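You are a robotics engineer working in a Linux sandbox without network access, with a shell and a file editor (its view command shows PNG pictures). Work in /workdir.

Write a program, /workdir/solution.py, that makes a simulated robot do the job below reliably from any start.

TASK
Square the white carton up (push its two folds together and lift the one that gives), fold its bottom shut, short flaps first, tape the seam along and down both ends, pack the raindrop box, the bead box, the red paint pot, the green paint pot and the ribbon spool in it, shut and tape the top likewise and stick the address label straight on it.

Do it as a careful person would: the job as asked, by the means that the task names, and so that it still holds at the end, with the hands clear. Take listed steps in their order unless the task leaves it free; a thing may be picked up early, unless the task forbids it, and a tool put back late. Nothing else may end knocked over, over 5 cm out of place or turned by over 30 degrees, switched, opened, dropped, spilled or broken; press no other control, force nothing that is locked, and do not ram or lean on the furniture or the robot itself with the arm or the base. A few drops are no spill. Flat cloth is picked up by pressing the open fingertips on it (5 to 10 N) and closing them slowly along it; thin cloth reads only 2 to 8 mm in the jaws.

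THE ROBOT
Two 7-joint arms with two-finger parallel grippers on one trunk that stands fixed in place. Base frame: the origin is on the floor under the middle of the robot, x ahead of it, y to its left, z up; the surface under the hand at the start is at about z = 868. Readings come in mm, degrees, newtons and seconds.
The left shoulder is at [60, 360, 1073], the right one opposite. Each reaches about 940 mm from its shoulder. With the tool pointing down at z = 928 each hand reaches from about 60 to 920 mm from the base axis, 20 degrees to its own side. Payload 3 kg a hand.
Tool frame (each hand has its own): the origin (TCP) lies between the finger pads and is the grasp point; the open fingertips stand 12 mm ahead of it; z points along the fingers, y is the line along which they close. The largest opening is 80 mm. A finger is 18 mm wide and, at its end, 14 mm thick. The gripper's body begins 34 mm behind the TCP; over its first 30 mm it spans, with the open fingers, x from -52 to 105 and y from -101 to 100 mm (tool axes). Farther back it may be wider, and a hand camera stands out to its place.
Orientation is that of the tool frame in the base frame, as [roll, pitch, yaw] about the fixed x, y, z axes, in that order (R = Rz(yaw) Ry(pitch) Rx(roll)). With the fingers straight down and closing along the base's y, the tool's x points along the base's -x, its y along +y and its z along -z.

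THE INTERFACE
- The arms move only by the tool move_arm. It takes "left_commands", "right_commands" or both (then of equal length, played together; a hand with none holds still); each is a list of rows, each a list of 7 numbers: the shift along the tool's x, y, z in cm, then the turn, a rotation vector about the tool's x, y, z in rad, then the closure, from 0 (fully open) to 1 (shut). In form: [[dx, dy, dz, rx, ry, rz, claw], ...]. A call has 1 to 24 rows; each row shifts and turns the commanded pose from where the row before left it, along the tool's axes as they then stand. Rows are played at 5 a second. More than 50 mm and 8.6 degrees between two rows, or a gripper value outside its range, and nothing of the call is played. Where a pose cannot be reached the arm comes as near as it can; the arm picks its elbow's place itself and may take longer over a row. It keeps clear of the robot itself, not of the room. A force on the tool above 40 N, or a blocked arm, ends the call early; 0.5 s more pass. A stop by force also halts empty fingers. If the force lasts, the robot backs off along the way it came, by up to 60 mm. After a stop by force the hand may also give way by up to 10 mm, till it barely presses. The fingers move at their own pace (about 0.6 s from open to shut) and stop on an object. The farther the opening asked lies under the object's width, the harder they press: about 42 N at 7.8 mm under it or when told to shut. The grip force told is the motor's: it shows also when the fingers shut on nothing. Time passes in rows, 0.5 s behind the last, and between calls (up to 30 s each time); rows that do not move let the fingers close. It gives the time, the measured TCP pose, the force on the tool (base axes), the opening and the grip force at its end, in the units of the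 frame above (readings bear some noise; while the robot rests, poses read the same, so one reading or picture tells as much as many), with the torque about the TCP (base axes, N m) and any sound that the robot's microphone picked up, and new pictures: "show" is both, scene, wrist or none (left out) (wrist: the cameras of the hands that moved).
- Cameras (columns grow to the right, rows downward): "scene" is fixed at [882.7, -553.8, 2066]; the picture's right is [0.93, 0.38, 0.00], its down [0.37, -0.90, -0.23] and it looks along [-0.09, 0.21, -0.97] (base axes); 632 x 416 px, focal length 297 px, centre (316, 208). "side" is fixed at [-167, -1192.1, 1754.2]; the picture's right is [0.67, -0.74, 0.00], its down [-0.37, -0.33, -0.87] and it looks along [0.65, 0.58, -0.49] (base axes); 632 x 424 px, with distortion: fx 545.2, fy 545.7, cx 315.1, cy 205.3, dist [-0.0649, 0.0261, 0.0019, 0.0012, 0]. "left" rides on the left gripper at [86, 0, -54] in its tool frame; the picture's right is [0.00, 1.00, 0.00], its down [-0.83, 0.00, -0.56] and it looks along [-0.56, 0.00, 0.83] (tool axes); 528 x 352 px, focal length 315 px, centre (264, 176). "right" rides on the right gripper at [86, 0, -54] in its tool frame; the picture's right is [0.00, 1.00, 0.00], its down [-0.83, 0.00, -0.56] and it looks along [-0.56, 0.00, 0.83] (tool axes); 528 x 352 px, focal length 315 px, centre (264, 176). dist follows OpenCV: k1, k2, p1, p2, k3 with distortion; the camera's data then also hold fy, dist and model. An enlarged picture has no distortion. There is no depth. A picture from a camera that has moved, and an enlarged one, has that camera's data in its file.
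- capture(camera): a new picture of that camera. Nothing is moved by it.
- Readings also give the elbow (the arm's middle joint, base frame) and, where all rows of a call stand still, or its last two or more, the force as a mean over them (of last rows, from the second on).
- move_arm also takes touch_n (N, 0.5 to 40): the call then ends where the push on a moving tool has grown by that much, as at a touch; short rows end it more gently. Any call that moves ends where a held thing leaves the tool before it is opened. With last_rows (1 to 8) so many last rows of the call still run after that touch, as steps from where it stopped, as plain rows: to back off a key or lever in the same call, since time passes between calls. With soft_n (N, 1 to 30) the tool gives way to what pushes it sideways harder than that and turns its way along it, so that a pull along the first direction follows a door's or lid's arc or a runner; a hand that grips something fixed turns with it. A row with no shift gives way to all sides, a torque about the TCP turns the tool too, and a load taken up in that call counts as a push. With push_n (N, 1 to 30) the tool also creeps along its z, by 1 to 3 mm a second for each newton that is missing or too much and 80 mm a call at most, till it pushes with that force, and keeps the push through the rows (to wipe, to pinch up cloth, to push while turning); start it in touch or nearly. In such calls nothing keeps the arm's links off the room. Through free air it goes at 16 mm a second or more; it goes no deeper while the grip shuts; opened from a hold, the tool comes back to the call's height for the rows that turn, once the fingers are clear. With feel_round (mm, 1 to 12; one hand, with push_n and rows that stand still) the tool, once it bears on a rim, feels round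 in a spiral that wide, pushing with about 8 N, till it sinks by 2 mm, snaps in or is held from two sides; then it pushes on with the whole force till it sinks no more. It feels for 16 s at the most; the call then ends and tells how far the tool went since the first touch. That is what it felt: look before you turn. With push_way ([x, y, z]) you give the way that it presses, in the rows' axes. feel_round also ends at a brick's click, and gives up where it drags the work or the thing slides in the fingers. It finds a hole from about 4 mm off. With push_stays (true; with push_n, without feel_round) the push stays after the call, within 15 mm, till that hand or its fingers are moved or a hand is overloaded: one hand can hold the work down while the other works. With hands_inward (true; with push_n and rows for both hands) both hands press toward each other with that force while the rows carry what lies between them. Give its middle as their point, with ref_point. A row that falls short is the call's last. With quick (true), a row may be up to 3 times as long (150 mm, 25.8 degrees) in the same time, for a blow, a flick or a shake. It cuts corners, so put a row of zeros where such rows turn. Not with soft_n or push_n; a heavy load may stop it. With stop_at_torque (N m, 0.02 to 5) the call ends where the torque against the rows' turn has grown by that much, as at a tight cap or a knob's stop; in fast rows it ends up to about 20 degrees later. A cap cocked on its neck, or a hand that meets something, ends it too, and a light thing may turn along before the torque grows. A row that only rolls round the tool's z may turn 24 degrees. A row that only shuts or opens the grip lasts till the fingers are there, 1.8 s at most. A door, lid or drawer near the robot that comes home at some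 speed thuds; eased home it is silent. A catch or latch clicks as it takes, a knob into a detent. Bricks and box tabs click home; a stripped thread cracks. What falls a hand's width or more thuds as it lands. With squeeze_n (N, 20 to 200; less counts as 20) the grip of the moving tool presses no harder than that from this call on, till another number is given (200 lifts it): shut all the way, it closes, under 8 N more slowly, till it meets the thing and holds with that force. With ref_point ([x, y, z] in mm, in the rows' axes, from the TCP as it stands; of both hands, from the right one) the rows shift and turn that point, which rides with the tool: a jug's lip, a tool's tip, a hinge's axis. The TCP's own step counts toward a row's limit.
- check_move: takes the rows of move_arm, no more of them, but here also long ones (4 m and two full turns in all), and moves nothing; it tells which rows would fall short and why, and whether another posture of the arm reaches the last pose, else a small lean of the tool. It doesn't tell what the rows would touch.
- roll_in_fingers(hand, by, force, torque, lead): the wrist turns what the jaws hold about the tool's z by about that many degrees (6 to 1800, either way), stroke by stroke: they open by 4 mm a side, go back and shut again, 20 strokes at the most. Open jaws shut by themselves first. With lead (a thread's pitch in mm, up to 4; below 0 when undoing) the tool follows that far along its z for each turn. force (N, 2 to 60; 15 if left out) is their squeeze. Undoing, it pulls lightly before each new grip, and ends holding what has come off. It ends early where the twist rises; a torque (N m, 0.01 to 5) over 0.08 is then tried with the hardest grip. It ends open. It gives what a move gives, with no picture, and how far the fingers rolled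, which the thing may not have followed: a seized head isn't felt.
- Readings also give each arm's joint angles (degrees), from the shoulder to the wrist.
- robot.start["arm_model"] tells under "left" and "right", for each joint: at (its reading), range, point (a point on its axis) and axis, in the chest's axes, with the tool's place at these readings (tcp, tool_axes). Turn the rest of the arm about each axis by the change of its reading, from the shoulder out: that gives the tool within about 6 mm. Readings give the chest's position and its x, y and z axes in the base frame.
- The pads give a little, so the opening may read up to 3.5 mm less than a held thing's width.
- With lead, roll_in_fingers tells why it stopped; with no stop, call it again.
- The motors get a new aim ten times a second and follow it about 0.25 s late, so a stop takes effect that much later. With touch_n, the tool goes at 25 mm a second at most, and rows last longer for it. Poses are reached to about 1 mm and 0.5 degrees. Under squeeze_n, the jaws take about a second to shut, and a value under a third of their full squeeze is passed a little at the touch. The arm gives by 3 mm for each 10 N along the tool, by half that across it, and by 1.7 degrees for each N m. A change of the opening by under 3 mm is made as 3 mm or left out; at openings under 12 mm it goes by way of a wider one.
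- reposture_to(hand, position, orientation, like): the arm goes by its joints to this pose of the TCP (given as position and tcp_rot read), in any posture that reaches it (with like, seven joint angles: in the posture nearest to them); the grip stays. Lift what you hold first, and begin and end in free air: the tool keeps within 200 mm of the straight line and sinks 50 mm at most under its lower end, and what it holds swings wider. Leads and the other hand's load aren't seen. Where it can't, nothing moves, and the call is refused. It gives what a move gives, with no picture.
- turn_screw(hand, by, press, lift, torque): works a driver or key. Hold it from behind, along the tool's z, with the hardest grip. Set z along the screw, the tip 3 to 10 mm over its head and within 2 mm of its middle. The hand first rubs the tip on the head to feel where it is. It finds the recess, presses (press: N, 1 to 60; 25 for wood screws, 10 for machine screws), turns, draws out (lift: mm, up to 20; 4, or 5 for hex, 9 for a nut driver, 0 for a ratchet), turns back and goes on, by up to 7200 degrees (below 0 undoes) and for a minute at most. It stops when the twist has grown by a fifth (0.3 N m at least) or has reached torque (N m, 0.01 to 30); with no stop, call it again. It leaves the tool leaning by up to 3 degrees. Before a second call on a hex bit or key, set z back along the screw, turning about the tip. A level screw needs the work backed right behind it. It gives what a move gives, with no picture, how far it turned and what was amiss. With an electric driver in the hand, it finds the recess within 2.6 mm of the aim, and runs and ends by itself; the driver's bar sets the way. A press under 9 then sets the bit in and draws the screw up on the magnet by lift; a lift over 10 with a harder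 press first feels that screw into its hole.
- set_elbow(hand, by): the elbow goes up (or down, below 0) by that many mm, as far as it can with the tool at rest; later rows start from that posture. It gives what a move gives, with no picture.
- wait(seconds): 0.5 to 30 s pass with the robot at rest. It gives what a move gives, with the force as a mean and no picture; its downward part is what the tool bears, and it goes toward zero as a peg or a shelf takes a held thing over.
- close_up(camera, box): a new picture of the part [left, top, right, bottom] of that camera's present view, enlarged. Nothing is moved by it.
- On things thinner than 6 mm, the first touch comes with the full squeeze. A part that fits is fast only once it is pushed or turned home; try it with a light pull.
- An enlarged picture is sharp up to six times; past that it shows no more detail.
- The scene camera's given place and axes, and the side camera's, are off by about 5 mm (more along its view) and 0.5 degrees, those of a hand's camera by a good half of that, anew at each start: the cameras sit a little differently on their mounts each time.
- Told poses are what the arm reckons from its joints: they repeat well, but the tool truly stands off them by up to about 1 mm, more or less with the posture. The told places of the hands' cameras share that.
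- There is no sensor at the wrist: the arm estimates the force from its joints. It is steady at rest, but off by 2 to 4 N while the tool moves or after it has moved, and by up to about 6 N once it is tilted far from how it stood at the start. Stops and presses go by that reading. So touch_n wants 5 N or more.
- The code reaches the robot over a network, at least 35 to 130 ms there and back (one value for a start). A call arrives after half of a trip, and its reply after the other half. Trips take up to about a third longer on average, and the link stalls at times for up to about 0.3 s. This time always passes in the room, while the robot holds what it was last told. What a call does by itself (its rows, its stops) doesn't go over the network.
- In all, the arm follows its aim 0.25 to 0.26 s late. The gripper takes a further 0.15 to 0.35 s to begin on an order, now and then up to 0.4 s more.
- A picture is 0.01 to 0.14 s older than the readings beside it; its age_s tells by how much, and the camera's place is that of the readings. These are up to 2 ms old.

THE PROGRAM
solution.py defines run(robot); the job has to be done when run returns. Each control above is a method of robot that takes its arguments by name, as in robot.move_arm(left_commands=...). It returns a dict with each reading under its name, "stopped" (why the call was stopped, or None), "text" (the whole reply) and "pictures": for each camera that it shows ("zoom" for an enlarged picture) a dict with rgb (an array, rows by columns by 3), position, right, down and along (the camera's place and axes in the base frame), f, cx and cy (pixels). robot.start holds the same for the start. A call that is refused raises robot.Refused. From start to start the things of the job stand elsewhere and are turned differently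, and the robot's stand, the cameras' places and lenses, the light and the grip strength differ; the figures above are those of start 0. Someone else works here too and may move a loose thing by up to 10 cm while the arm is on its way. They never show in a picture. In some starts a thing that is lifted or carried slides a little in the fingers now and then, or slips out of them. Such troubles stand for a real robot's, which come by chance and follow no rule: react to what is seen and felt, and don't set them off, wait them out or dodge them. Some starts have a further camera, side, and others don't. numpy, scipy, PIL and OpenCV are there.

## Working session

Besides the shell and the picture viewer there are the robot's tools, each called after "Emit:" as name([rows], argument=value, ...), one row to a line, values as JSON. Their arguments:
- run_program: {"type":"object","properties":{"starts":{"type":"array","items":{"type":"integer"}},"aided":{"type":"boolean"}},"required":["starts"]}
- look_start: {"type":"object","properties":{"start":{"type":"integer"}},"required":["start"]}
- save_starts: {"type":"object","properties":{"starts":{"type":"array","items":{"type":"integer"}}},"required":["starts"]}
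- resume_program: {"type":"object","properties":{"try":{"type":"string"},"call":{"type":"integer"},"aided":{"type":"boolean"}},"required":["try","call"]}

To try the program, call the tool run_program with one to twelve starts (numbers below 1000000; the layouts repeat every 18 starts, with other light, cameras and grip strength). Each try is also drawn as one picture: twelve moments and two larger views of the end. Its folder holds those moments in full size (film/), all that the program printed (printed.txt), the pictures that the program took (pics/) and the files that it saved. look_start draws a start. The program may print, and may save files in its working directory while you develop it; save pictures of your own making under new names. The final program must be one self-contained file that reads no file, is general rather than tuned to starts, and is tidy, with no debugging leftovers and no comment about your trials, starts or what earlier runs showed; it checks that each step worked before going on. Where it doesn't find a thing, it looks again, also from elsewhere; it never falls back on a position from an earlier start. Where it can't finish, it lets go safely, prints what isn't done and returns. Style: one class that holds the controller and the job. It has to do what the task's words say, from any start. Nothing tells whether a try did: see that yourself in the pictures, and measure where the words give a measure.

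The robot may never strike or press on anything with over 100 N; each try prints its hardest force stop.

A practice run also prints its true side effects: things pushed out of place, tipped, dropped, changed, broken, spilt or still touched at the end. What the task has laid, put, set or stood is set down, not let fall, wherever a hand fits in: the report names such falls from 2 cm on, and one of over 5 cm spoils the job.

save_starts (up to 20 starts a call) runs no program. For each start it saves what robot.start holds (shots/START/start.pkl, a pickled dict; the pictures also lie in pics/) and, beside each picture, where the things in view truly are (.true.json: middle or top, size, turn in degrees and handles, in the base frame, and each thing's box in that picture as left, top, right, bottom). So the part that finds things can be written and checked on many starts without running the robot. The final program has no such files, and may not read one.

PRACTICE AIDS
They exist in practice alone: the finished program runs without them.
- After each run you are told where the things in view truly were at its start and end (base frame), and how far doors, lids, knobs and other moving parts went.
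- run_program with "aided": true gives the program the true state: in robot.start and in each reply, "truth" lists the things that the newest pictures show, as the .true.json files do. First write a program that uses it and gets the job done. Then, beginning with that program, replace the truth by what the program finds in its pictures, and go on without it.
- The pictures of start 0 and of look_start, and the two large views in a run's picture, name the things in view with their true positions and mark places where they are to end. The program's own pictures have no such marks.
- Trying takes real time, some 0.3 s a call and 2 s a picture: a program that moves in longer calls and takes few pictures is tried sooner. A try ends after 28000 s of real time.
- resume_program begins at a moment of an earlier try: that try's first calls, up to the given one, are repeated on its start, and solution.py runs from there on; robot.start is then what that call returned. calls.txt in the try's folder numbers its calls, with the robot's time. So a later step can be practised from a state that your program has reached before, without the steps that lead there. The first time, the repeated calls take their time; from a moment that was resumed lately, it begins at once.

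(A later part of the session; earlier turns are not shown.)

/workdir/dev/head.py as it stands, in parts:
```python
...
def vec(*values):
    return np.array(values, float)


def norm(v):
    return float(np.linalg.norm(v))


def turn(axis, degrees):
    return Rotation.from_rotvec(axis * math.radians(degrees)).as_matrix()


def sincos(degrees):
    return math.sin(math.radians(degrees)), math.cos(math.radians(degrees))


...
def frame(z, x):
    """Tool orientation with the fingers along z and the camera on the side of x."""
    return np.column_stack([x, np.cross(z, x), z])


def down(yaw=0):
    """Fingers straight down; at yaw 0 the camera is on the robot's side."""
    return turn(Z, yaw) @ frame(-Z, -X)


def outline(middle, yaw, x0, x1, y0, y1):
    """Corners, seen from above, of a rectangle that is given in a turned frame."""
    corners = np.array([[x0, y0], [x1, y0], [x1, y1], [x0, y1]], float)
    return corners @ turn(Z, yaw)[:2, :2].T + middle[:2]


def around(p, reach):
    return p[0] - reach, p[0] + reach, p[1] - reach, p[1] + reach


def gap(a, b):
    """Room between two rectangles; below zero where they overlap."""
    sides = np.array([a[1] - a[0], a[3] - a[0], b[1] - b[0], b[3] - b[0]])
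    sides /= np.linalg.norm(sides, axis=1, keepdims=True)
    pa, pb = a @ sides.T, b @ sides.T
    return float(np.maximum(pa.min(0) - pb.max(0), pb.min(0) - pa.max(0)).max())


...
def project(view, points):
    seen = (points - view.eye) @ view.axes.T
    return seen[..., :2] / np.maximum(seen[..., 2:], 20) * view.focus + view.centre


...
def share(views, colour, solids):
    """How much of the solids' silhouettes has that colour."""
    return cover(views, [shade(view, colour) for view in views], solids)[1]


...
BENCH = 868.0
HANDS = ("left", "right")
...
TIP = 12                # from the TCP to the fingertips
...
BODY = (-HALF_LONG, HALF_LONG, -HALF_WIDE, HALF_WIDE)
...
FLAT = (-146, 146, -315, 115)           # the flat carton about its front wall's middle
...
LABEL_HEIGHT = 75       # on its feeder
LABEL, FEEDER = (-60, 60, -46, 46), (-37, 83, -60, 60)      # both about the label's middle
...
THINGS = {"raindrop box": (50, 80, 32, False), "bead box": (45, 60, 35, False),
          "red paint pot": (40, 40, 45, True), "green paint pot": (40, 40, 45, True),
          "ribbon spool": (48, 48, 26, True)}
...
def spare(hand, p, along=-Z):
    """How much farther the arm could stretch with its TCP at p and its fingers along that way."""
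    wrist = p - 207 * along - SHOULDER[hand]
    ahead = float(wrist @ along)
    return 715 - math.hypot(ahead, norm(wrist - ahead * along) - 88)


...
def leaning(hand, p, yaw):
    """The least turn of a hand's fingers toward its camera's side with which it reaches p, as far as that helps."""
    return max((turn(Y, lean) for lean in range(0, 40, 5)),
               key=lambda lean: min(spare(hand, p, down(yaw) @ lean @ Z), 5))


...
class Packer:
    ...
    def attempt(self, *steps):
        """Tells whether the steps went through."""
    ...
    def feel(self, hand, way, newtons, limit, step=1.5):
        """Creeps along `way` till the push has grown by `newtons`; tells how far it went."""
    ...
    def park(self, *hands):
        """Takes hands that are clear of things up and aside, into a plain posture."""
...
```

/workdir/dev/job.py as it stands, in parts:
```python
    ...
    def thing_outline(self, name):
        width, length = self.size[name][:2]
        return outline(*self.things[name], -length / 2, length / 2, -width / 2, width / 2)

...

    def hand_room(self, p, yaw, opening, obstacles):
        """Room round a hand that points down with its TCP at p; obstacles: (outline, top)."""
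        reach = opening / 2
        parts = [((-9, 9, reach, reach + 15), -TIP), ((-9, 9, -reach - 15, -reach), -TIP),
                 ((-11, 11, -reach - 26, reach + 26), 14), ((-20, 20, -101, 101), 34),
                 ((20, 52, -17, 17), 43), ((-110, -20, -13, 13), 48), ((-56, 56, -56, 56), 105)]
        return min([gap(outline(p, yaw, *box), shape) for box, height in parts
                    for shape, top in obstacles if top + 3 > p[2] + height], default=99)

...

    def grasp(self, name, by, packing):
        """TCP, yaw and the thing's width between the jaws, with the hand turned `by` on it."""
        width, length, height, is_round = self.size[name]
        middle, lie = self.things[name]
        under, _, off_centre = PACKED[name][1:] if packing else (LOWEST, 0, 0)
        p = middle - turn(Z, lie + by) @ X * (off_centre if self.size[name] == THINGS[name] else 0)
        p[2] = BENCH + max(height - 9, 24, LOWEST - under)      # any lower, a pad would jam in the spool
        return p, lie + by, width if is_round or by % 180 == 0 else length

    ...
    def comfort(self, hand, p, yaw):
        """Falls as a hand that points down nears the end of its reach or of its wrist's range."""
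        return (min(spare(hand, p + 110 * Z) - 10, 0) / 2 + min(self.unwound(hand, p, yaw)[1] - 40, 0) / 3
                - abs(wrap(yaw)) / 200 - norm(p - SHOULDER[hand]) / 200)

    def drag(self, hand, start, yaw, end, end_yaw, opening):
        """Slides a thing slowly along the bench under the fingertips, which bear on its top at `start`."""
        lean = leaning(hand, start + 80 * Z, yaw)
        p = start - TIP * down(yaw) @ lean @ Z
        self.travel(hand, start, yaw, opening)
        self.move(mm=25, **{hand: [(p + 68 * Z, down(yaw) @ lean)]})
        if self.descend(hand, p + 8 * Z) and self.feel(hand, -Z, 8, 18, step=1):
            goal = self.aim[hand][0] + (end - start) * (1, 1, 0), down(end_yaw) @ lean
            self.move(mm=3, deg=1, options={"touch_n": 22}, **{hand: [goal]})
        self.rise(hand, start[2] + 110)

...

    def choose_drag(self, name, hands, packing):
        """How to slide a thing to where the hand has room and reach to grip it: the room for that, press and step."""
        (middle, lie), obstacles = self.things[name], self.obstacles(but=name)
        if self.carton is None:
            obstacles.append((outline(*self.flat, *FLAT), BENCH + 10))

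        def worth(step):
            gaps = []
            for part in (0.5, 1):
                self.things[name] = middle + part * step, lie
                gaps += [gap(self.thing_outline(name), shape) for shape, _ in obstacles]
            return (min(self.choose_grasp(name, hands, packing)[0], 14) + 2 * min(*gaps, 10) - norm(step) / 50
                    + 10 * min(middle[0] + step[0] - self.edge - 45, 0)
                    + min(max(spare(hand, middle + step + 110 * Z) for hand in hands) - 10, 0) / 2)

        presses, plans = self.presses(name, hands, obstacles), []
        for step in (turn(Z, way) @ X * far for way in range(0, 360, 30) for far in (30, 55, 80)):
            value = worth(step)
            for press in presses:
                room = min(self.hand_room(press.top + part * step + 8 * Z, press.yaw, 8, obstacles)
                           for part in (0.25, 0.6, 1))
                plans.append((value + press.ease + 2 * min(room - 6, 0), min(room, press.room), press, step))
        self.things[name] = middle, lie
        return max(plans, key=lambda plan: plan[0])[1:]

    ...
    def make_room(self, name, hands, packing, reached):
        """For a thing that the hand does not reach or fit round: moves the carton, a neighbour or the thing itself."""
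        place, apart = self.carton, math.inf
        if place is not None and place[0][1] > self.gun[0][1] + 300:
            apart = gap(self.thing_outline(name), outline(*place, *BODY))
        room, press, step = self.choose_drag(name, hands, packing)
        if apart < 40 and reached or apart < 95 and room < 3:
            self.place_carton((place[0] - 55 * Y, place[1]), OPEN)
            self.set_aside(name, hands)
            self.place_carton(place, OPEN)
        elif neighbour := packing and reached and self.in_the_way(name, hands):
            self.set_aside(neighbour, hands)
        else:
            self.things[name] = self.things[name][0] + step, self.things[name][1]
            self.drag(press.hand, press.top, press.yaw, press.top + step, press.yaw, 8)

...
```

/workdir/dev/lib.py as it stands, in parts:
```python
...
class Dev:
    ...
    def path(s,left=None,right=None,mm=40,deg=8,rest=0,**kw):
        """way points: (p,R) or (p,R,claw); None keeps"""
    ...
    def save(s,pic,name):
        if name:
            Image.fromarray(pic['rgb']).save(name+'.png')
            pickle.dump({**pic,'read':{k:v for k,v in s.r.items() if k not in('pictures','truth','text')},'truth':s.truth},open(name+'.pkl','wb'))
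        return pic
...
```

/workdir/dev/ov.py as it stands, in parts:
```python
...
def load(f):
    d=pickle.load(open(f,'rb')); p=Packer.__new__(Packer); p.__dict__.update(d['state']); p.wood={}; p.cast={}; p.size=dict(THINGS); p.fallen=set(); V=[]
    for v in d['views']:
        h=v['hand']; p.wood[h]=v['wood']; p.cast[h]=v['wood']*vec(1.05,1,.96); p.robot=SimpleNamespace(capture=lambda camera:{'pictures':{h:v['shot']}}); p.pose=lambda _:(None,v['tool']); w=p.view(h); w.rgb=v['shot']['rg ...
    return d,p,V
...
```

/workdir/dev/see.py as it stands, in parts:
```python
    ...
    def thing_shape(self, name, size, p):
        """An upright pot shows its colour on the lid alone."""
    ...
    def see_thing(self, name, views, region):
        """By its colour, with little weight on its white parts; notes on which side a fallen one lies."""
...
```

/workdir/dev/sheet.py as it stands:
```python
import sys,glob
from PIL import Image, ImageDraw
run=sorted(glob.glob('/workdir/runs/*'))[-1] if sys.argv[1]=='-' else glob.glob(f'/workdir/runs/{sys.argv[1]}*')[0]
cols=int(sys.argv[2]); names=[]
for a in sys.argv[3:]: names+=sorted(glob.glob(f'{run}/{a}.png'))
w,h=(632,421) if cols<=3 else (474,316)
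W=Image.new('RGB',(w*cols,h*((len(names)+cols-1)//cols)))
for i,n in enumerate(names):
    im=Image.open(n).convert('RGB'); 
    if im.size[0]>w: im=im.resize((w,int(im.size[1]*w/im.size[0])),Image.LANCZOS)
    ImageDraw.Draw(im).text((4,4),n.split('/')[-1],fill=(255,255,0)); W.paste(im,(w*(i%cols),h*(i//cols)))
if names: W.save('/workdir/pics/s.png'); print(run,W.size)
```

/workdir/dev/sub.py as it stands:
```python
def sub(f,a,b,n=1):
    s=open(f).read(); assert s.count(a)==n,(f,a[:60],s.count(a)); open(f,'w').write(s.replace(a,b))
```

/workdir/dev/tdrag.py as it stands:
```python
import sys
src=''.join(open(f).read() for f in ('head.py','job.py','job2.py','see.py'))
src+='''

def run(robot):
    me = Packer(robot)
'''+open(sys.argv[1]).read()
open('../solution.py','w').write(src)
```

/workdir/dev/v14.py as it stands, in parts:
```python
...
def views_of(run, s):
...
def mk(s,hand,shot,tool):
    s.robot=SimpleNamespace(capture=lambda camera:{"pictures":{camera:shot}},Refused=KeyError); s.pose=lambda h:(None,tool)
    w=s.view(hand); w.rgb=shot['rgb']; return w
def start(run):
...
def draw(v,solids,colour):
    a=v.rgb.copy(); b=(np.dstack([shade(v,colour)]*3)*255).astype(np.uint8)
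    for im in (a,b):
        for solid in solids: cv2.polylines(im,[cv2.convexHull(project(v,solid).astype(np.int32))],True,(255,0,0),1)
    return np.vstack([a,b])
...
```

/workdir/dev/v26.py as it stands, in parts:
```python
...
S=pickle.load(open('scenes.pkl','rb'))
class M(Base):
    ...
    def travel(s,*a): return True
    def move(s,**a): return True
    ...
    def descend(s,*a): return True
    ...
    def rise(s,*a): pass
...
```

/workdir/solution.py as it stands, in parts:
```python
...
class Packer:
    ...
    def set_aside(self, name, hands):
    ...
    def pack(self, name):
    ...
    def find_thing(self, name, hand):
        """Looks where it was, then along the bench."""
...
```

```bash
cd /workdir/dev; mkdir -p bak/s137; cp head.py job.py job2.py see.py bak/s137/; grep -n "leaning\|hand_room\|obstacles" head.py job.py job2.py see.py | cut -c1-150; cat > e34.py <<'E'
from sub import sub
sub('head.py','''    return max((turn(Y, lean) for lean in range(0, 40, 5)),
               key=lambda lean: min(spare(hand, p, down(yaw) @ lean @ Z), 5))
''','''    return max(range(0, 40, 5), key=lambda lean: min(spare(hand, p, down(yaw, lean) @ Z), 5))


@functools.cache
def hand_parts(opening, lean, low, high):
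    """Boxes, seen from above, that a hand sweeps between two heights over its TCP as it comes along its fingers."""
    reach, (s, c), boxes = opening / 2, sincos(lean), []
    parts = [(-9, 9, reach, reach + 15, -TIP), (-9, 9, -reach - 15, -reach, -TIP),
             (-11, 11, -reach - 26, reach + 26, 14), (-20, 20, -101, 101, 34),
             (20, 52, -17, 17, 43), (-110, -20, -13, 13, 48), (-56, 56, -56, 56, 105)]
    for x0, x1, y0, y1, height in parts:
        x, up = np.meshgrid(np.linspace(x0, x1, 9), np.arange(height, height + 130, 2))
        z = c * up - s * x
        between = (c * x + s * up)[(low < z) & (z < high)]
        if between.size:
            boxes.append((between.min(), between.max(), y0, y1))
    return boxes
''')
sub('head.py','''def down(yaw=0):
    """Fingers straight down; at yaw 0 the camera is on the robot's side."""
    return turn(Z, yaw) @ frame(-Z, -X)
''','''def down(yaw=0, lean=0):
    """Fingers down, or turned by `lean` toward the camera's side, which at yaw 0 is the robot's."""
    return turn(Z, yaw) @ frame(-Z, -X) @ turn(Y, lean)
''')
s=open('job.py').read()
a=s.index('    def hand_room(self'); b=s.index('    def grasp(self')
s=s[:a]+'''    def hand_room(self, p, yaw, opening, obstacles, lean=0):
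        """Room round a hand that points down with its TCP at p; obstacles: (outline, heights over the bench)."""
        z = round(p[2] - BENCH)
        return min([gap(outline(p, yaw, *box), shape) for shape, (low, high) in obstacles
                    for box in hand_parts(opening, lean, low - z, high + 3 - z)], default=99)

    def obstacles(self, but=None):
        found = [(outline(*self.label, *FEEDER), (0, LABEL_HEIGHT + 2)),
                 (outline(*self.label, *LABEL), (LABEL_HEIGHT - 12, LABEL_HEIGHT + 2)),
                 (outline(vec(self.edge, self.left_end - 6), 0, 0, 500, 0, 400), (0, 250))]
        found += [(self.thing_outline(name), (0, self.size[name][2])) for name in self.things if name != but]
        if self.carton is not None:
            found.append((outline(*self.carton, *BODY), (0, 200)))
        return found

'''+s[b:]
a=s.index('    def drag(self'); b=s.index('    def choose_drag(self')
s=s[:a]+'''    def drag(self, hand, start, yaw, end, end_yaw, opening, lean=0):
        """Slides a thing slowly along the bench under the fingertips, which bear on its top at `start`."""
        lean = lean or leaning(hand, start + 80 * Z, yaw)
        R = down(yaw, lean)
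        p = start - TIP * R @ Z
        self.travel(hand, start, yaw, opening)
        self.move(mm=25, **{hand: [(p + 8 * Z - 60 * R @ Z, R)]})
        if self.descend(hand, p + 8 * Z) and self.feel(hand, -Z, 8, 18, step=1):
            goal = self.aim[hand][0] + (end - start) * (1, 1, 0), down(end_yaw, lean)
            self.move(mm=3, deg=1, options={"touch_n": 22}, **{hand: [goal]})
        if lean:
            self.move(mm=25, **{hand: [(self.aim[hand][0] - 60 * self.aim[hand][1] @ Z,)]})
        self.rise(hand, start[2] + 110)

    def press_room(self, press, step, obstacles):
        """Room round the hand that bears on a thing, once that has slid by `step`."""
        p = press.tip + step + 9 * sincos(press.lean)[0] * Z - TIP * down(press.yaw, press.lean) @ Z
        return self.hand_room(p - 4 * Z, press.yaw, 8, obstacles, press.lean)

    def presses(self, name, hands, obstacles):
        """The best ways to bear on a thing's top: off its middle, or leaning, where room or reach are short."""
        (middle, lie), (width, length, height, _) = self.things[name], self.size[name]
        spots = [0 * X] + [part * turn(Z, way) @ X for way in range(0, 360, 45) for part in (0.5, 1)]
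        offs = [turn(Z, lie) @ (spot * (length / 2 - 4, width / 2 - 4, 0)) for spot in spots]
        found = []
        for hand, yaw, lean, off in itertools.product(hands, range(0, 360, 15), (0, 20, 35), offs):
            corner = 7 * turn(Z, yaw) @ X if lean else 0        # a leaning fingertip bears with its edge
            press = SimpleNamespace(hand=hand, yaw=yaw, lean=lean, tip=middle + off + height * Z - corner)
            press.room = self.press_room(press, 0, obstacles)
            reach = spare(hand, press.tip + 80 * Z, down(yaw, lean) @ Z)
            press.ease = (min(press.room, 30) / 4 + 2 * min(press.room - 9, 0) + 6 * min(reach - 5, 0)
                          + self.comfort(hand, press.tip, yaw) - norm(off) / 3 - math.sqrt(2 * lean))
            found.append(press)
        found.sort(key=lambda press: -press.ease)
        return [press for press in found[:40] if press.ease > found[0].ease - 12]

'''+s[b:]
open('job.py','w').write(s)
sub('job.py','''obstacles.append((outline(*self.flat, *FLAT), BENCH + 10))''','''obstacles.append((outline(*self.flat, *FLAT), (0, 10)))''')
sub('job.py','''                room = min(self.hand_room(press.top + part * step + 8 * Z, press.yaw, 8, obstacles)
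                           for part in (0.25, 0.6, 1))
''','''                room = min(self.press_room(press, part * step, obstacles) for part in (0.25, 0.6, 1))
''')
sub('job.py','''self.drag(press.hand, press.top, press.yaw, press.top + step, press.yaw, 8)''','''self.drag(press.hand, press.tip, press.yaw, press.tip + step, press.yaw, 8, press.lean)''')
E
python3 e34.py; cat > v30.py <<'E'
import sys; sys.argv=['x','new','1','0']
exec(open('v26.py').read())
old={}; exec(''.join(open('/workdir/dev/bak/s136/'+f).read() for f in ('head.py','job.py','job2.py','see.py')),old)
O=old['Packer']
# upright hand: same room as before?
rng=np.random.default_rng(0); diff=0
for i in range(3000):
    m=M(S[i%12]); m.carton=m.packing if i%2 else None
    p=vec(rng.uniform(500,850),rng.uniform(-100,350),BENCH+rng.choice([20,24,26,32,36,41,104,112,116])); yaw=rng.uniform(0,360); op=int(rng.choice([8,56,64,66,76]))
    a=m.hand_room(p,yaw,op,m.obstacles()); b=O.hand_room(m,p,yaw,op,O.obstacles(m))
    if abs(a-b)>1e-6: diff+=1; print(p,a,b) if diff<5 else None
print('differences',diff, np.abs(down(33)-old['down'](33)).max(), np.abs(down(33,20)-old['down'](33)@turn(Y,20)).max())
m=M(S[3]); m.carton=m.packing
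base={'red paint pot':(vec(608,285,BENCH),0),'green paint pot':(vec(545,125,BENCH),0),'ribbon spool':(vec(645,167,BENCH),0)}
for name,p,lie,things in (('bead box',(742,81),5,base),('bead box',(719,172),0,base),('bead box',(702,150),0,base),('bead box',(760,100),90,base),('raindrop box',(758,100),90,base),('ribbon spool',(760,121),0,{}),('green paint pot',(764,100),0,{}),('raindrop box',(881,190),0,base),('bead box',(800,15),0,{}),('ribbon spool',(810,14),0,{}),('ribbon spool',(830,186),0,{})):
    m.things=dict(things); m.things[name]=vec(*p,BENCH),lie; t=time.time()
    room,pr,step=m.choose_drag(name,('left',),True)
    print(name,p,'room',round(room),round(pr.room),'yaw',pr.yaw,'lean',pr.lean,'off',np.round(pr.tip[:2]-p),'step',np.round(step[:2]),f'{time.time()-t:.1f}s')
E
python3 v30.py
```

```text
head.py:176:GUN_HAND = turn(Y, 15) @ down()         # leaning to the nose keeps both carton ends in reach
head.py:215:def leaning(hand, p, yaw):
job.py:45:    def hand_room(self, p, yaw, opening, obstacles):
job.py:46:        """Room round a hand that points down with its TCP at p; obstacles: (outline, top)."""
job.py:52:                    for shape, top in obstacles if top + 3 > p[2] + height], default=99)
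job.py:54:    def obstacles(self, but=None):
job.py:75:        obstacles = self.obstacles(but=name)
job.py:79:            room = self.hand_room(p, yaw, span + 16, obstacles)
job.py:92:        lean = leaning(hand, start + 80 * Z, yaw)
job.py:101:    def presses(self, name, hands, obstacles):
job.py:109:            room = self.hand_room(top + 8 * Z, yaw, 8, obstacles)
job.py:110:            reach = spare(hand, top + 80 * Z, down(yaw) @ leaning(hand, top + 80 * Z, yaw) @ Z)
job.py:118:        (middle, lie), obstacles = self.things[name], self.obstacles(but=name)
job.py:120:            obstacles.append((outline(*self.flat, *FLAT), BENCH + 10))
job.py:126:                gaps += [gap(self.thing_outline(name), shape) for shape, _ in obstacles]
job.py:131:        presses, plans = self.presses(name, hands, obstacles), []
job.py:135:                room = min(self.hand_room(press.top + part * step + 8 * Z, press.yaw, 8, obstacles)
job.py:174:            close = self.hand_room(p + 80 * Z, yaw, span + 16, self.obstacles(but=name)) > 3
job.py:217:        obstacles, zones = self.obstacles(but=name), self.zones()
job.py:223:            apart = min(gap(shape, other) for other, _ in obstacles)
job.py:224:            room = self.hand_room(p, yaw, span + 16, obstacles)
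job.py:549:        """The left hand presses both long flaps flat at the seam's near end, leaning off the other arm's way."""
new bad 0 of 0
differences 0 0.0 0.0
bead box (742, 81) room -11 9 yaw 0 lean 0 off [-19.  11.] step [-80.   0.] 1.8s
bead box (719, 172) room 20 20 yaw 330 lean 0 off [0. 0.] step [ 0. 30.] 4.6s
bead box (702, 150) room 8 28 yaw 345 lean 0 off [0. 0.] step [40. 69.] 4.7s
bead box (760, 100) room 4 4 yaw 180 lean 35 off [-6. 18.] step [-80.   0.] 1.6s
raindrop box (758, 100) room 10 10 yaw 180 lean 35 off [-8. 25.] step [-80.   0.] 1.6s
ribbon spool (760, 121) room 15 15 yaw 180 lean 35 off [-13.   0.] step [-80.   0.] 2.3s
green paint pot (764, 100) room -6 -6 yaw 180 lean 35 off [-4. 11.] step [-80.   0.] 2.5s
raindrop box (881, 190) room 12 12 yaw 90 lean 20 off [-36.  -7.] step [-40.  69.] 2.1s
bead box (800, 15) room 4 4 yaw 240 lean 0 off [-26.   0.] step [ 15. -26.] 1.3s
ribbon spool (810, 14) room -21 -21 yaw 225 lean 20 off [-9. 19.] step [ -0. -55.] 2.3s
ribbon spool (830, 186) room 10 10 yaw 90 lean 0 off [-7.  7.] step [ 0. 55.] 3.9s<string>:64: RuntimeWarning: invalid value encountered in divide
```

```bash
cd /workdir/dev; sed -i 's/        if between.size:/        if between.size > 1:/' head.py; python3 - <<'E'
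b=open('body6.txt').read()
b=b[:b.index('    for name in list(me.things)')].replace(', k, {n: np.round(v[0][:2]) for n, v in me.things.items()})',')').replace('print(me.reply["time_s"], f, "done", me.reply["stopped"])','pass')+'''    np.set_printoptions(precision=0, suppress=True)
    print(me.attempt(lambda: me.set_aside("bead box", ("left",))))
    def shove(name, x, lie=0):
        me.find_thing(name, "left")
        h = me.size[name][2]
        p = me.things[name][0]
        me.drag("left", p + vec(-3, 0, h), 180, vec(x - 3, 112, BENCH + h), 180, 8, 35)
        me.things[name] = vec(x, 112, BENCH), 0
        me.find_thing(name, "left")
        print("shoved", name, me.things[name])
    for name, x in (("ribbon spool", 761), ("green paint pot", 762), ("bead box", 757)):
        print(name, me.attempt(lambda: shove(name, x), lambda: me.pack(name)))
    me.park(*HANDS)
'''
open('body8.txt','w').write(b)
E
python3 tdrag.py body8.txt; python3 -m py_compile ../solution.py; tail -25 body8.txt
```

```text
    me.squaring = (vec(574.000, -90.149, 868.000), 0.0)
    me.carton = (vec(581.858, -113.978, 868.000), 87.1627824653834)
    me.top = 93.8
    me.things = {'bead box':(vec(741,82,BENCH),5),'red paint pot':(vec(608,285,BENCH),0),'green paint pot':(vec(545,125,BENCH),0),'ribbon spool':(vec(645,167,BENCH),0)}
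    me.opening["right"] = 80
    for f in ("drag", "place_carton", "set_aside", "make_room", "take"):
        def logged(*a, f=f, plain=getattr(me, f), **k):
            print(me.reply["time_s"], f, a)
            out = plain(*a, **k)
            pass
            return out
        setattr(me, f, logged)
    np.set_printoptions(precision=0, suppress=True)
    print(me.attempt(lambda: me.set_aside("bead box", ("left",))))
    def shove(name, x, lie=0):
        me.find_thing(name, "left")
        h = me.size[name][2]
        p = me.things[name][0]
        me.drag("left", p + vec(-3, 0, h), 180, vec(x - 3, 112, BENCH + h), 180, 8, 35)
        me.things[name] = vec(x, 112, BENCH), 0
        me.find_thing(name, "left")
        print("shoved", name, me.things[name])
    for name, x in (("ribbon spool", 761), ("green paint pot", 762), ("bead box", 757)):
        print(name, me.attempt(lambda: shove(name, x), lambda: me.pack(name)))
    me.park(*HANDS)
```

Emit:
resume_program(try="136_start13021", call=569)

```text
start 13021: the program ran to its end; ended at 2328 s after 751 calls; force stops 0; side effects: none; picture: runs/139_start13021/film.png
truly, at the start (base frame, mm): white carton middle [660.0, -130.0, 870.0], turned -90.0 degrees; raindrop box middle [650.0, 55.0, 884.0], turned -87.0 degrees; white carton inside top [620.0, -130.0, 971.0], turned -90.0 degrees; bead box middle [719.0, 172.0, 885.0], turned 91.0 degrees; red paint pot middle [608.0, 285.0, 890.0], turned 53.0 degrees; green paint pot middle [545.0, 125.0, 890.0], turned -90.0 degrees; ribbon spool middle [645.0, 167.0, 881.0], turned -178.0 degrees; address label middle [808.0, 100.0, 943.0], turned -90.0 degrees; white carton back bottom flap middle [564.0, -330.0, 881.0], turned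 to 0.0 degrees (shut 90.0, open 0.0); white carton right bottom flap middle [567.0, -345.0, 873.0], turned to -0.0 degrees (shut 90.0, open 0.0); white carton front bottom flap middle [564.0, -130.0, 870.0], turned to 0.0 degrees (shut 90.0, open 0.0); white carton left bottom flap middle [568.0, -115.0, 877.0], turned to 0.0 degrees (shut 90.0, open 0.0); white carton back wall middle [660.0, -330.0, 881.0], turned to 178.0 degrees (shut 90.0, open 0.0); white carton right wall middle [660.0, -345.0, 873.0], turned to 2.0 degrees (shut 90.0, open 0.0); white carton left wall middle [660.0, -115.0, 877.0], turned to 2.0 degrees (shut 90.0, open 0.0); white carton back top flap middle [756.0, -330.0, 881.0], turned to 0.0 degrees (shut 90.0, open 0.0)
truly, at the end (base frame, mm): white carton middle [479.0, -109.0, 916.0], turned 86.0 degrees; raindrop box middle [634.0, -117.0, 891.0], turned -94.0 degrees; white carton inside top [581.0, -117.0, 876.0], turned 86.0 degrees; bead box middle [518.0, 227.0, 885.0], turned 0.0 degrees; red paint pot middle [608.0, 285.0, 890.0], turned 53.0 degrees; green paint pot middle [756.0, 109.0, 890.0], turned -90.0 degrees; ribbon spool middle [620.0, -115.0, 920.0], turned -153.0 degrees; address label middle [808.0, 100.0, 943.0], turned -90.0 degrees; white carton left top flap middle [573.0, -230.0, 1008.0], turned to 0.0 degrees (shut 90.0, open 0.0); white carton front top flap middle [480.0, -109.0, 1013.0], turned to 0.5 degrees (shut 90.0, open 0.0); white carton left wall middle [573.0, -230.0, 916.0], turned to 88.3 degrees (shut 90.0, open 0.0)
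truly, parts that move: white carton back bottom flap turns from 90 (shut) to 0 (open) degrees: 0 at the start, 0 to 89.8 on the way, 89.8 at the end; white carton right bottom flap turns from 90 (shut) to 0 (open) degrees: -0 at the start, -0 to 89.8 on the way, 89.8 at the end; white carton front bottom flap turns from 90 (shut) to 0 (open) degrees: 0 at the start, 0 to 89.8 on the way, 89.8 at the end; white carton left bottom flap turns from 90 (shut) to 0 (open) degrees: 0 at the start, 0 to 89.8 on the way, 89.8 at the end; white carton back wall turns from 90 (shut) to 0 (open) degrees: 178 at the start, 91.7 to 178 on the way, 91.7 at the end; white carton right wall turns from 90 (shut) to 0 (open) degrees: 2 at the start, 2 to 88.3 on the way, 88.3 at the end; white carton left wall turns from 90 (shut) to 0 (open) degrees: 2 at the start, 2 to 88.3 on the way, 88.3 at the end; white carton back top flap turns from 90 (shut) to 0 (open) degrees: 0 at the start, -0.7 to 0 on the way, -0.3 at the end
, 0, 0))
True
1106.6 drag ('left', array([650., 167., 894.]), 180, array([758., 112., 894.]), 180, 8, 35)
shoved ribbon spool (array([760., 114., 868.]), 0)
1140.9 take ('ribbon spool', ('left',))
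1145.9 make_room ('ribbon spool', ('left',), True, True)
1145.9 drag ('left', array([744., 116., 894.]), 180, array([664., 116., 894.]), 180, 8, 35)
1193.0 make_room ('ribbon spool', ('left',), True, True)
1193.0 drag ('left', array([747., 116., 894.]), 180, array([667., 116., 894.]), 180, 8, 35)
1239.4 make_room ('ribbon spool', ('left',), True, True)
1239.4 drag ('left', array([745., 115., 894.]), 180, array([665., 115., 894.]), 180, 8, 35)
1286.7 make_room ('ribbon spool', ('left',), True, True)
1286.7 drag ('left', array([746., 115., 894.]), 180, array([666., 115., 894.]), 180, 8, 35)
1334.0 make_room ('ribbon spool', ('left',), True, True)
1334.0 drag ('left', array([747., 115., 894.]), 180, array([667., 115., 894.]), 180, 8, 35)
Setback: could not pick up the ribbon spool
1393.4 place_carton ((array([ 586., -115.,  868.]), 88.25), (0, 0, 0, 0))
1406.5 take ('ribbon spool', ('left',))
1412.5 make_room ('ribbon spool', ('left',), True, True)
1412.5 drag ('left', array([746., 116., 894.]), 180, array([666., 116., 894.]), 180, 8, 35)
1459.9 make_room ('ribbon spool', ('left',), True, True)
1459.9 drag ('left', array([747., 116., 894.]), 180, array([667., 116., 894.]), 180, 8, 35)
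1507.7 make_room ('ribbon spool', ('left',), True, True)
1507.7 drag ('left', array([753., 128., 894.]), 180, array([673., 128., 894.]), 180, 8, 35)
ribbon spool True
1581.1 drag ('left', array([542., 126., 913.]), 180, array([759., 112., 913.]), 180, 8, 35)
shoved green paint pot (array([755., 111., 868.]), 0)
1623.4 take ('green paint pot', ('left',))
Setback: could not pick up the green paint pot
1777.3 place_carton ((array([ 586., -115.,  868.]), 88.25), (0, 0, 0, 0))
1790.2 take ('green paint pot', ('left',))
Setback: could not pick up the green paint pot
1945.4 place_carton ((array([ 586., -115.,  868.]), 88.25), (0, 0, 0, 0))
1960.7 take ('green paint pot', ('left',))
Setback: could not pick up the green paint pot
2116.3 place_carton ((array([ 586., -115.,  868.]), 88.25), (0, 0, 0, 0))
2130.5 take ('green paint pot', ('left',))
Setback: could not pick up the green paint pot
2286.2 place_carton ((array([ 586., -115.,  868.]), 88.25), (0, 0, 0, 0))
Setback: could not get the green paint pot into the carton
green paint pot False
Setback: could not find the bead box
bead box False
```

```bash
cd /workdir/dev; head -c 1500 ../runs/139_start13021/printed.txt; python3 - <<'E'
import json,glob,os,numpy as np
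for f in sorted(glob.glob('/workdir/runs/139_start13021/pics/*_left.json'),key=lambda f:int(os.path.basename(f).split('_')[0])):
    n=int(os.path.basename(f).split('_')[0]); d=json.load(open(f)); print(n,np.round(d['position']).astype(int).tolist(),end='; ')
E
awk '$2>1140 && $2<1195' ../runs/139_start13021/calls.txt | tr '\n' ';'
```

```text
840.1 set_aside ('bead box', ('left',))
840.1 take ('bead box', ('left',))
846.7 make_room ('bead box', ('left',), False, True)
846.7 place_carton ((array([ 582., -169.,  868.]), 87.1627824653834), (0, 0, 0, 0))
905.1 set_aside ('bead box', ('left',))
905.1 take ('bead box', ('left',))
911.9 make_room ('bead box', ('left',), False, True)
911.9 drag ('left', array([717.,  80., 903.]), 0, array([637.,  80., 903.]), 0, 8, 0)
953.3 make_room ('bead box', ('left',), False, True)
953.3 drag ('left', array([716.,  82., 903.]), 0, array([661.,  82., 903.]), 0, 8, 0)
1013.6 place_carton ((array([ 582., -114.,  868.]), 87.1627824653834), (0, 0, 0, 0))
True
1106.6 drag ('left', array([650., 167., 894.]), 180, array([758., 112., 894.]), 180, 8, 35)
shoved ribbon spool (array([760., 114., 868.]), 0)
1140.9 take ('ribbon spool', ('left',))
1145.9 make_room ('ribbon spool', ('left',), True, True)
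1145.9 drag ('left', array([744., 116., 894.]), 180, array([664., 116., 894.]), 180, 8, 35)
1193.0 make_room ('ribbon spool', ('left',), True, True)
1193.0 drag ('left', array([747., 116., 894.]), 180, array([667., 116., 894.]), 180, 8, 35)
1239.4 make_room ('ribbon spool', ('left',), True, True)
1239.4 drag ('left', array([745., 115., 894.]), 180, array([665., 115., 894.]), 180, 8, 35)
1286.7 make_room ('ribbon spool', ('left',), True, True)
1286.7 drag ('left', array([746., 115., 894.]), 180, array([666., 115., 894.]), 180, 8, 35)
1334.0 make_room ('ribbon spool', ('left',), True, True)
1334.0 dr628 [656, 74, 1029]; 633 [368, 142, 1300]; 659 [367, 88, 1301]; 664 [659, 76, 1029]; 687 [577, 75, 1028]; 691 [643, 82, 1027]; 714 [588, 81, 1028]; 734 [365, 87, 1300]; 761 [367, 143, 1300]; 766 [521, 312, 1030]; 785 [445, 233, 1231]; 801 [564, 184, 1232]; 804 [678, 101, 1027]; 826 [592, 116, 1027]; 830 [680, 101, 1027]; 852 [595, 117, 1026]; 856 [680, 101, 1026]; 878 [598, 87, 1026]; 882 [678, 101, 1026]; 903 [599, 86, 1026]; 907 [679, 101, 1026]; 929 [600, 87, 1026]; 932 [600, 87, 1166]; 936 [667, -118, 1166]; 939 [494, -106, 1166]; 944 [366, 142, 1300]; 949 [678, 102, 1026]; 971 [599, 86, 1027]; 975 [679, 102, 1027]; 998 [600, 87, 1026]; 1002 [679, 100, 1026]; 1021 [606, 156, 1027]; 1042 [538, -110, 1166]; 1044 [357, 217, 1232]; 1063 [562, 182, 1232]; 1066 [840, 109, 1038]; 1069 [556, 182, 1231]; 1072 [840, 110, 1039]; 1075 [556, 182, 1232]; 1079 [840, 109, 1038]; 1082 [556, 182, 1231]; 1085 [840, 109, 1038]; 1088 [556, 182, 1231]; 1091 [840, 110, 1038]; 1094 [556, 182, 1230]; 1097 [841, 110, 1037]; 1100 [556, 182, 1231]; 1103 [840, 109, 1037]; 1106 [556, 182, 1230]; 1109 [840, 109, 1037]; 1112 [556, 181, 1230]; 1115 [840, 110, 1037]; 1119 [556, 181, 1230]; 1122 [840, 109, 1036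]; 1125 [556, 181, 1230]; 1127 [556, 181, 1230]; 1130 [664, -118, 1164]; 1133 [492, -108, 1164]; 1137 [365, 145, 1300]; 1142 [843, 112, 1038]; 1145 [559, 182, 1231]; 1148 [843, 112, 1038]; 1151 [558, 183, 1231]; 1154 [842, 112, 1038]; 1157 [559, 184, 1231]; 1161 [842, 112, 1038]; 1164 [558, 183, 1231]; 1167 [842, 112, 1037]; 1170 [559, 182, 1231]; 1173 [843, 112, 1037]; 1176 [559, 183, 1230]; 1179 [843, 112, 1037]; 1182 [559, 182, 1230]; 1185 [843, 112, 1037]; 1188 [559, 182, 1230]; 1191 [843, 112, 1036]; 1194 [558, 182, 1230]; 1197 [843, 112, 1036]; 1200 [559, 183, 1230]; 1202 [559, 183, 1230]; 1206 [667, -117, 1163]; 1209 [496, -105, 1163]; 1214 [365, 144, 1300]; 1219 [843, 111, 1039]; 1222 [558, 181, 1232]; 1225 [842, 111, 1039]; 1228 [558, 181, 1232]; 1231 [843, 110, 1038]; 1234 [558, 181, 1231]; 1237 [843, 111, 1038]; 1240 [558, 181, 1231]; 1243 [842, 110, 1038]; 1246 [558, 182, 1231]; 1249 [842, 110, 1038]; 1253 [558, 181, 1231]; 1256 [842, 110, 1037]; 1259 [558, 182, 1230]; 1262 [842, 110, 1038]; 1265 [558, 181, 1230]; 1268 [843, 110, 1037]; 1271 [558, 181, 1230]; 1274 [842, 110, 1037]; 1277 [558, 181, 1230]; 1279 [558, 181, 1230]; 1282 [668, -119, 1164]; 1285 [495, -109, 1164]; 1290 [366, 142, 1300]; 1295 [843, 111, 1039]; 1298 [559, 182, 1233]; 1302 [842, 111, 1039]; 1305 [559, 181, 1232]; 1308 [843, 111, 1039]; 1311 [558, 182, 1231]; 1314 [842, 110, 1038]; 1317 [559, 182, 1232]; 1320 [842, 111, 1038]; 1323 [558, 181, 1231]; 1326 [843, 111, 1038]; 1329 [558, 182, 1230]; 1332 [843, 111, 1037]; 1335 [558, 182, 1231]; 1338 [843, 111, 1037]; 1341 [558, 181, 1231]; 1344 [843, 110, 1038]; 1347 [559, 181, 1230]; 1351 [843, 110, 1037]; 1354 [559, 182, 1230]; 1356 [559, 182, 1230]; 1359 [667, -118, 1164]; 1362 [496, -109, 1164]; 1367 [366, 143, 1299]; 1371 [318, 284, 1232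]; 1373 [260, 301, 1336]; 1375 [250, 208, 1336]; 1377 [302, 385, 1336]; 1379 [452, 255, 1232]; 1381 [394, 270, 1336]; 1383 [386, 176, 1336]; 1385 [434, 354, 1336]; 1387 [488, 28, 1232]; 1389 [441, 65, 1336]; 1391 [397, -18, 1336]; 1393 [510, 128, 1336]; 740 1140.9 s move_arm;741 1141.0 s capture;742 1143.3 s move_arm;743 1145.9 s move_arm;744 1146.0 s capture;745 1152.0 s move_arm;746 1157.4 s move_arm;747 1159.4 s move_arm;748 1162.4 s move_arm;749 1163.2 s move_arm;750 1164.0 s move_arm;751 1164.8 s move_arm;752 1165.6 s move_arm;753 1166.4 s move_arm;754 1167.2 s move_arm;755 1168.0 s move_arm;756 1168.8 s move_arm;757 1174.2 s move_arm;758 1175.5 s move_arm;759 1176.7 s move_arm;760 1177.9 s move_arm;761 1179.7 s move_arm;762 1185.2 s move_arm;763 1186.0 s move_arm;764 1187.8 s move_arm;765 1187.9 s capture;766 1189.8 s move_arm;767 1191.1 s move_arm;768 1193.0 s move_arm;769 1193.0 s capture;
```

```bash
cd /workdir/dev; python3 sheet.py 139_start13021 4 'pics/664_left' 'pics/687_left' 'pics/691_left' 'pics/714_left' 'pics/804_left' 'pics/826_left' 'pics/830_left' 'pics/1002_left' 'pics/1066_left' 'pics/1069_left' 'pics/1371_left' 'pics/1379_left'; awk '$2>911 && $2<990' ../runs/139_start13021/calls.txt | tr '\n' ';'
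```

```text
/workdir/runs/139_start13021 (1896, 948)
607 911.9 s move_arm;608 912.0 s capture;609 919.9 s move_arm;610 921.3 s move_arm;611 923.1 s move_arm;612 926.1 s move_arm;613 926.9 s move_arm;614 927.7 s move_arm;615 928.5 s move_arm;616 929.4 s move_arm;617 930.1 s move_arm;618 931.0 s move_arm;619 931.8 s move_arm;620 932.6 s move_arm;621 933.4 s move_arm;622 934.2 s move_arm;623 935.0 s move_arm;624 940.4 s move_arm;625 941.6 s move_arm;626 943.5 s move_arm;627 945.4 s move_arm;628 946.7 s move_arm;629 948.5 s move_arm;630 948.6 s capture;631 950.5 s move_arm;632 951.5 s move_arm;633 953.3 s move_arm;634 953.4 s capture;635 960.1 s move_arm;636 961.5 s move_arm;637 963.3 s move_arm;638 966.3 s move_arm;639 967.1 s move_arm;640 968.0 s move_arm;641 968.8 s move_arm;642 969.6 s move_arm;643 970.4 s move_arm;644 971.2 s move_arm;645 972.0 s move_arm;646 972.8 s move_arm;647 973.6 s move_arm;648 974.4 s move_arm;649 975.2 s move_arm;650 976.0 s move_arm;651 980.4 s move_arm;652 982.2 s move_arm;653 984.0 s move_arm;654 985.7 s move_arm;655 987.5 s move_arm;656 987.6 s capture;657 988.7 s move_arm;
```

View /workdir/pics/s.png

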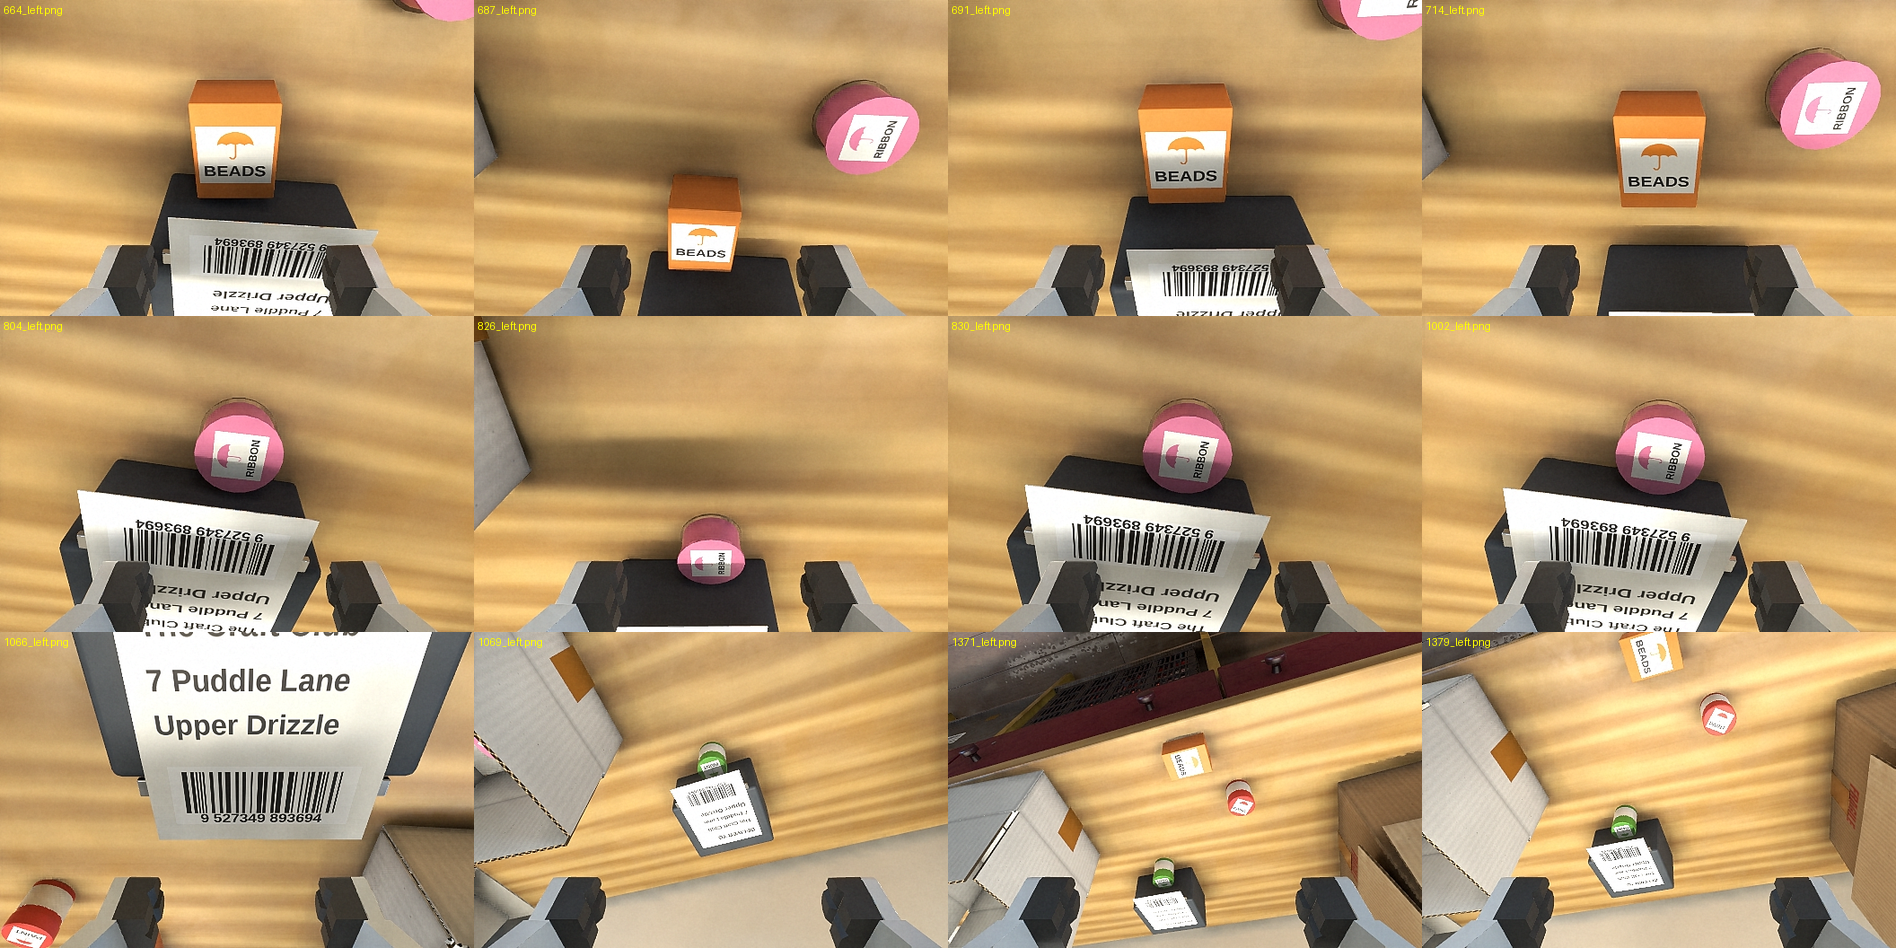

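```bash
cd /workdir/dev; sed -n 1,62p see.py; cat > v31.py <<'E'
from v14 import *
s,P,names,V=start('136_start13021')
Q=views_of('139_start13021',s); ims=[]
for n in sorted(Q,key=lambda n:int(n.split('_')[0])):
    if not n.startswith('000'):
        v=mk(s,*Q[n])
        if int(n.split('_')[0]) in (1356,1367,1371,1373,1375,1377,1379,1381) and 'left' in n:
            sh=s.thing_shape('bead box',THINGS['bead box'],(520,227,90))
            uv=project(v,vec(520,250,BENCH+35)).astype(int); uv2=project(v,vec(497,227,BENCH+18)).astype(int)
            print(n,s.wood['left'],s.see_thing('bead box',[v],around(vec(519,225),220)),share([v],'orange',sh))
            for u in (uv,uv2):
                if 0<=u[1]<352 and 0<=u[0]<528: print('    ',v.rgb[u[1],u[0]],[round(float(x[u[1],u[0]]),2) for x in(v.red,v.blue,v.light)])
            ims.append(draw(v,sh,'orange'))
Image.fromarray(np.hstack(ims[2:6])).save('/workdir/pics/s.png')
E
python3 v31.py
```

```text
    # ------------------------------------------------------------------ seeing

    def balance(self, hand, rgb):
        """The colour of the bench's wood in a picture.

        Each camera's cast is taken from its first picture, in which the bench lies ahead of the fingers."""
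        if hand not in self.cast:
            band = rgb[FINGER_ROW - 80:FINGER_ROW].reshape(-1, 3)
            warmth = band[:, 0] / band[:, 2]
            self.cast[hand] = self.wood[hand] = np.median(band[warmth > np.median(warmth)], axis=0)
        red, green, blue = np.log(rgb / self.cast[hand]).transpose(2, 0, 1)
        wood = (abs(red - green) < 0.12) & (abs(red - blue) < 0.25)
        if wood.mean() > 0.12:
            self.wood[hand] = np.median(rgb[wood & (red >= np.median(red[wood]))], axis=0)
        return self.wood[hand]

    def view(self, hand):
        """A picture from that hand's camera; its colours are logarithms, balanced on the bench's wood."""
        shot = self.insist(self.robot.capture, camera=hand)["pictures"][hand]
        rgb = cv2.GaussianBlur(shot["rgb"].astype(np.float32), (0, 0), 0.8) + 4
        wood = self.balance(hand, rgb)
        logs = np.log(rgb / wood * vec(1.26, 1, 0.66)).astype(np.float32)
        tool, free = self.pose(hand)[1], np.ones(rgb.shape[:2], np.float32)
        free[FINGER_ROW:] = 0
        return SimpleNamespace(
            hand=hand, tool=tool, eye=vec(*shot["position"]) + tool @ self.mount[hand],
            axes=np.array([shot["right"], shot["down"], shot["along"]]), focus=shot["f"],
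            centre=vec(shot["cx"], shot["cy"]) - 0.5, free=free,
            red=logs[..., 0] - logs[..., 1], blue=logs[..., 2] - logs[..., 1],
            light=np.log(rgb.max(axis=2) / wood[0]).astype(np.float32))

    def mount_offset(self, hand, views):
        """How far the camera sits from where it is taken to be, by the open fingers' black pads."""
        view = views[-1]
        dark = np.max([each.light for each in views], axis=0) < -1
        dark[:FINGER_ROW - 10] = False
        labels, count = ndimage.label(ndimage.binary_opening(dark, np.ones((5, 5))))
        pads = sorted((np.argwhere(labels == k + 1) for k in range(count)), key=len)[-2:]
        if len(pads) < 2:
            return np.zeros(3)
        first, second = sorted(pads, key=lambda pad: pad[0, 1])
        a, b = first[:, 1].max() + 0.5, second[:, 1].min() - 0.5
        pixel = vec((a + b) / 2, (first[0, 0] + second[0, 0]) / 2 - 0.5)
        seen = vec(*(pixel - view.centre), view.focus) * 2 * PAD_CORNER[1] / max(b - a, 1)
        offset = PAD_CORNER * vec(1, 0, 1) - view.tool.T @ view.axes.T @ seen - CAMERA
        return offset - self.mount[hand] if norm(offset) < 25 else np.zeros(3)

    def peak(self, views, colours, height, size, region):
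        """The place in the region (x0, x1, y0, y1) where a patch of that size has most of the colours."""
        xs, ys = np.arange(region[0], region[1], 3.0), np.arange(region[2], region[3], 3.0)
        grid = np.stack(np.meshgrid(xs, ys, [BENCH + height], indexing="ij"), axis=-1)[:, :, 0]
        seen = sum(sample(view, view.free, grid) for view in views)
        plan = 1
        for rank, colour in enumerate(colours):
            amount = sum(sample(view, shade(view, colour), grid) for view in views) / np.maximum(seen, 1)
            amount = cv2.GaussianBlur(amount, (0, 0), size / 9, borderType=cv2.BORDER_CONSTANT)
            plan = plan * (np.minimum(amount, 0.25) + 0.05 if rank else amount)
        return grid[np.unravel_index(plan.argmax(), plan.shape)][:2]

    def see_edge(self, views):
        """x of the bench's front edge; its face reaches 30 mm down."""
1356_left [221.49 179.12 114.19] None 0.0
1367_left [245.56 199.9  129.2 ] None 0.0
1371_left [248.49 200.74 130.  ] None 0.23642382543459986
     [255 214 131] [0.19, -0.45, 0.04]
     [154  84  40] [0.61, -0.68, -0.45]
1373_left [248.97 199.11 128.31] None 0.20946245152226609
     [253 219 137] [0.14, -0.41, 0.02]
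     [153  83  41] [0.58, -0.62, -0.44]
1375_left [229.08 182.74 117.09] None 0.22384967460604296
     [254 204 130] [0.21, -0.38, 0.1]
     [140  76  37] [0.58, -0.62, -0.46]
1377_left [249.93 201.53 131.84] None 0.23530269152296748
     [255 219 137] [0.16, -0.44, 0.02]
     [153  85  45] [0.59, -0.6, -0.49]
1379_left [252.34 202.9  134.87] None 0.028448964857669137
     [255 193 103] [0.29, -0.63, 0.03]
1381_left [249.8  202.16 134.99] None 0.09585039655284923
     [255 219 139] [0.16, -0.44, 0.03]
     [162  92  51] [0.53, -0.54, -0.43]
```

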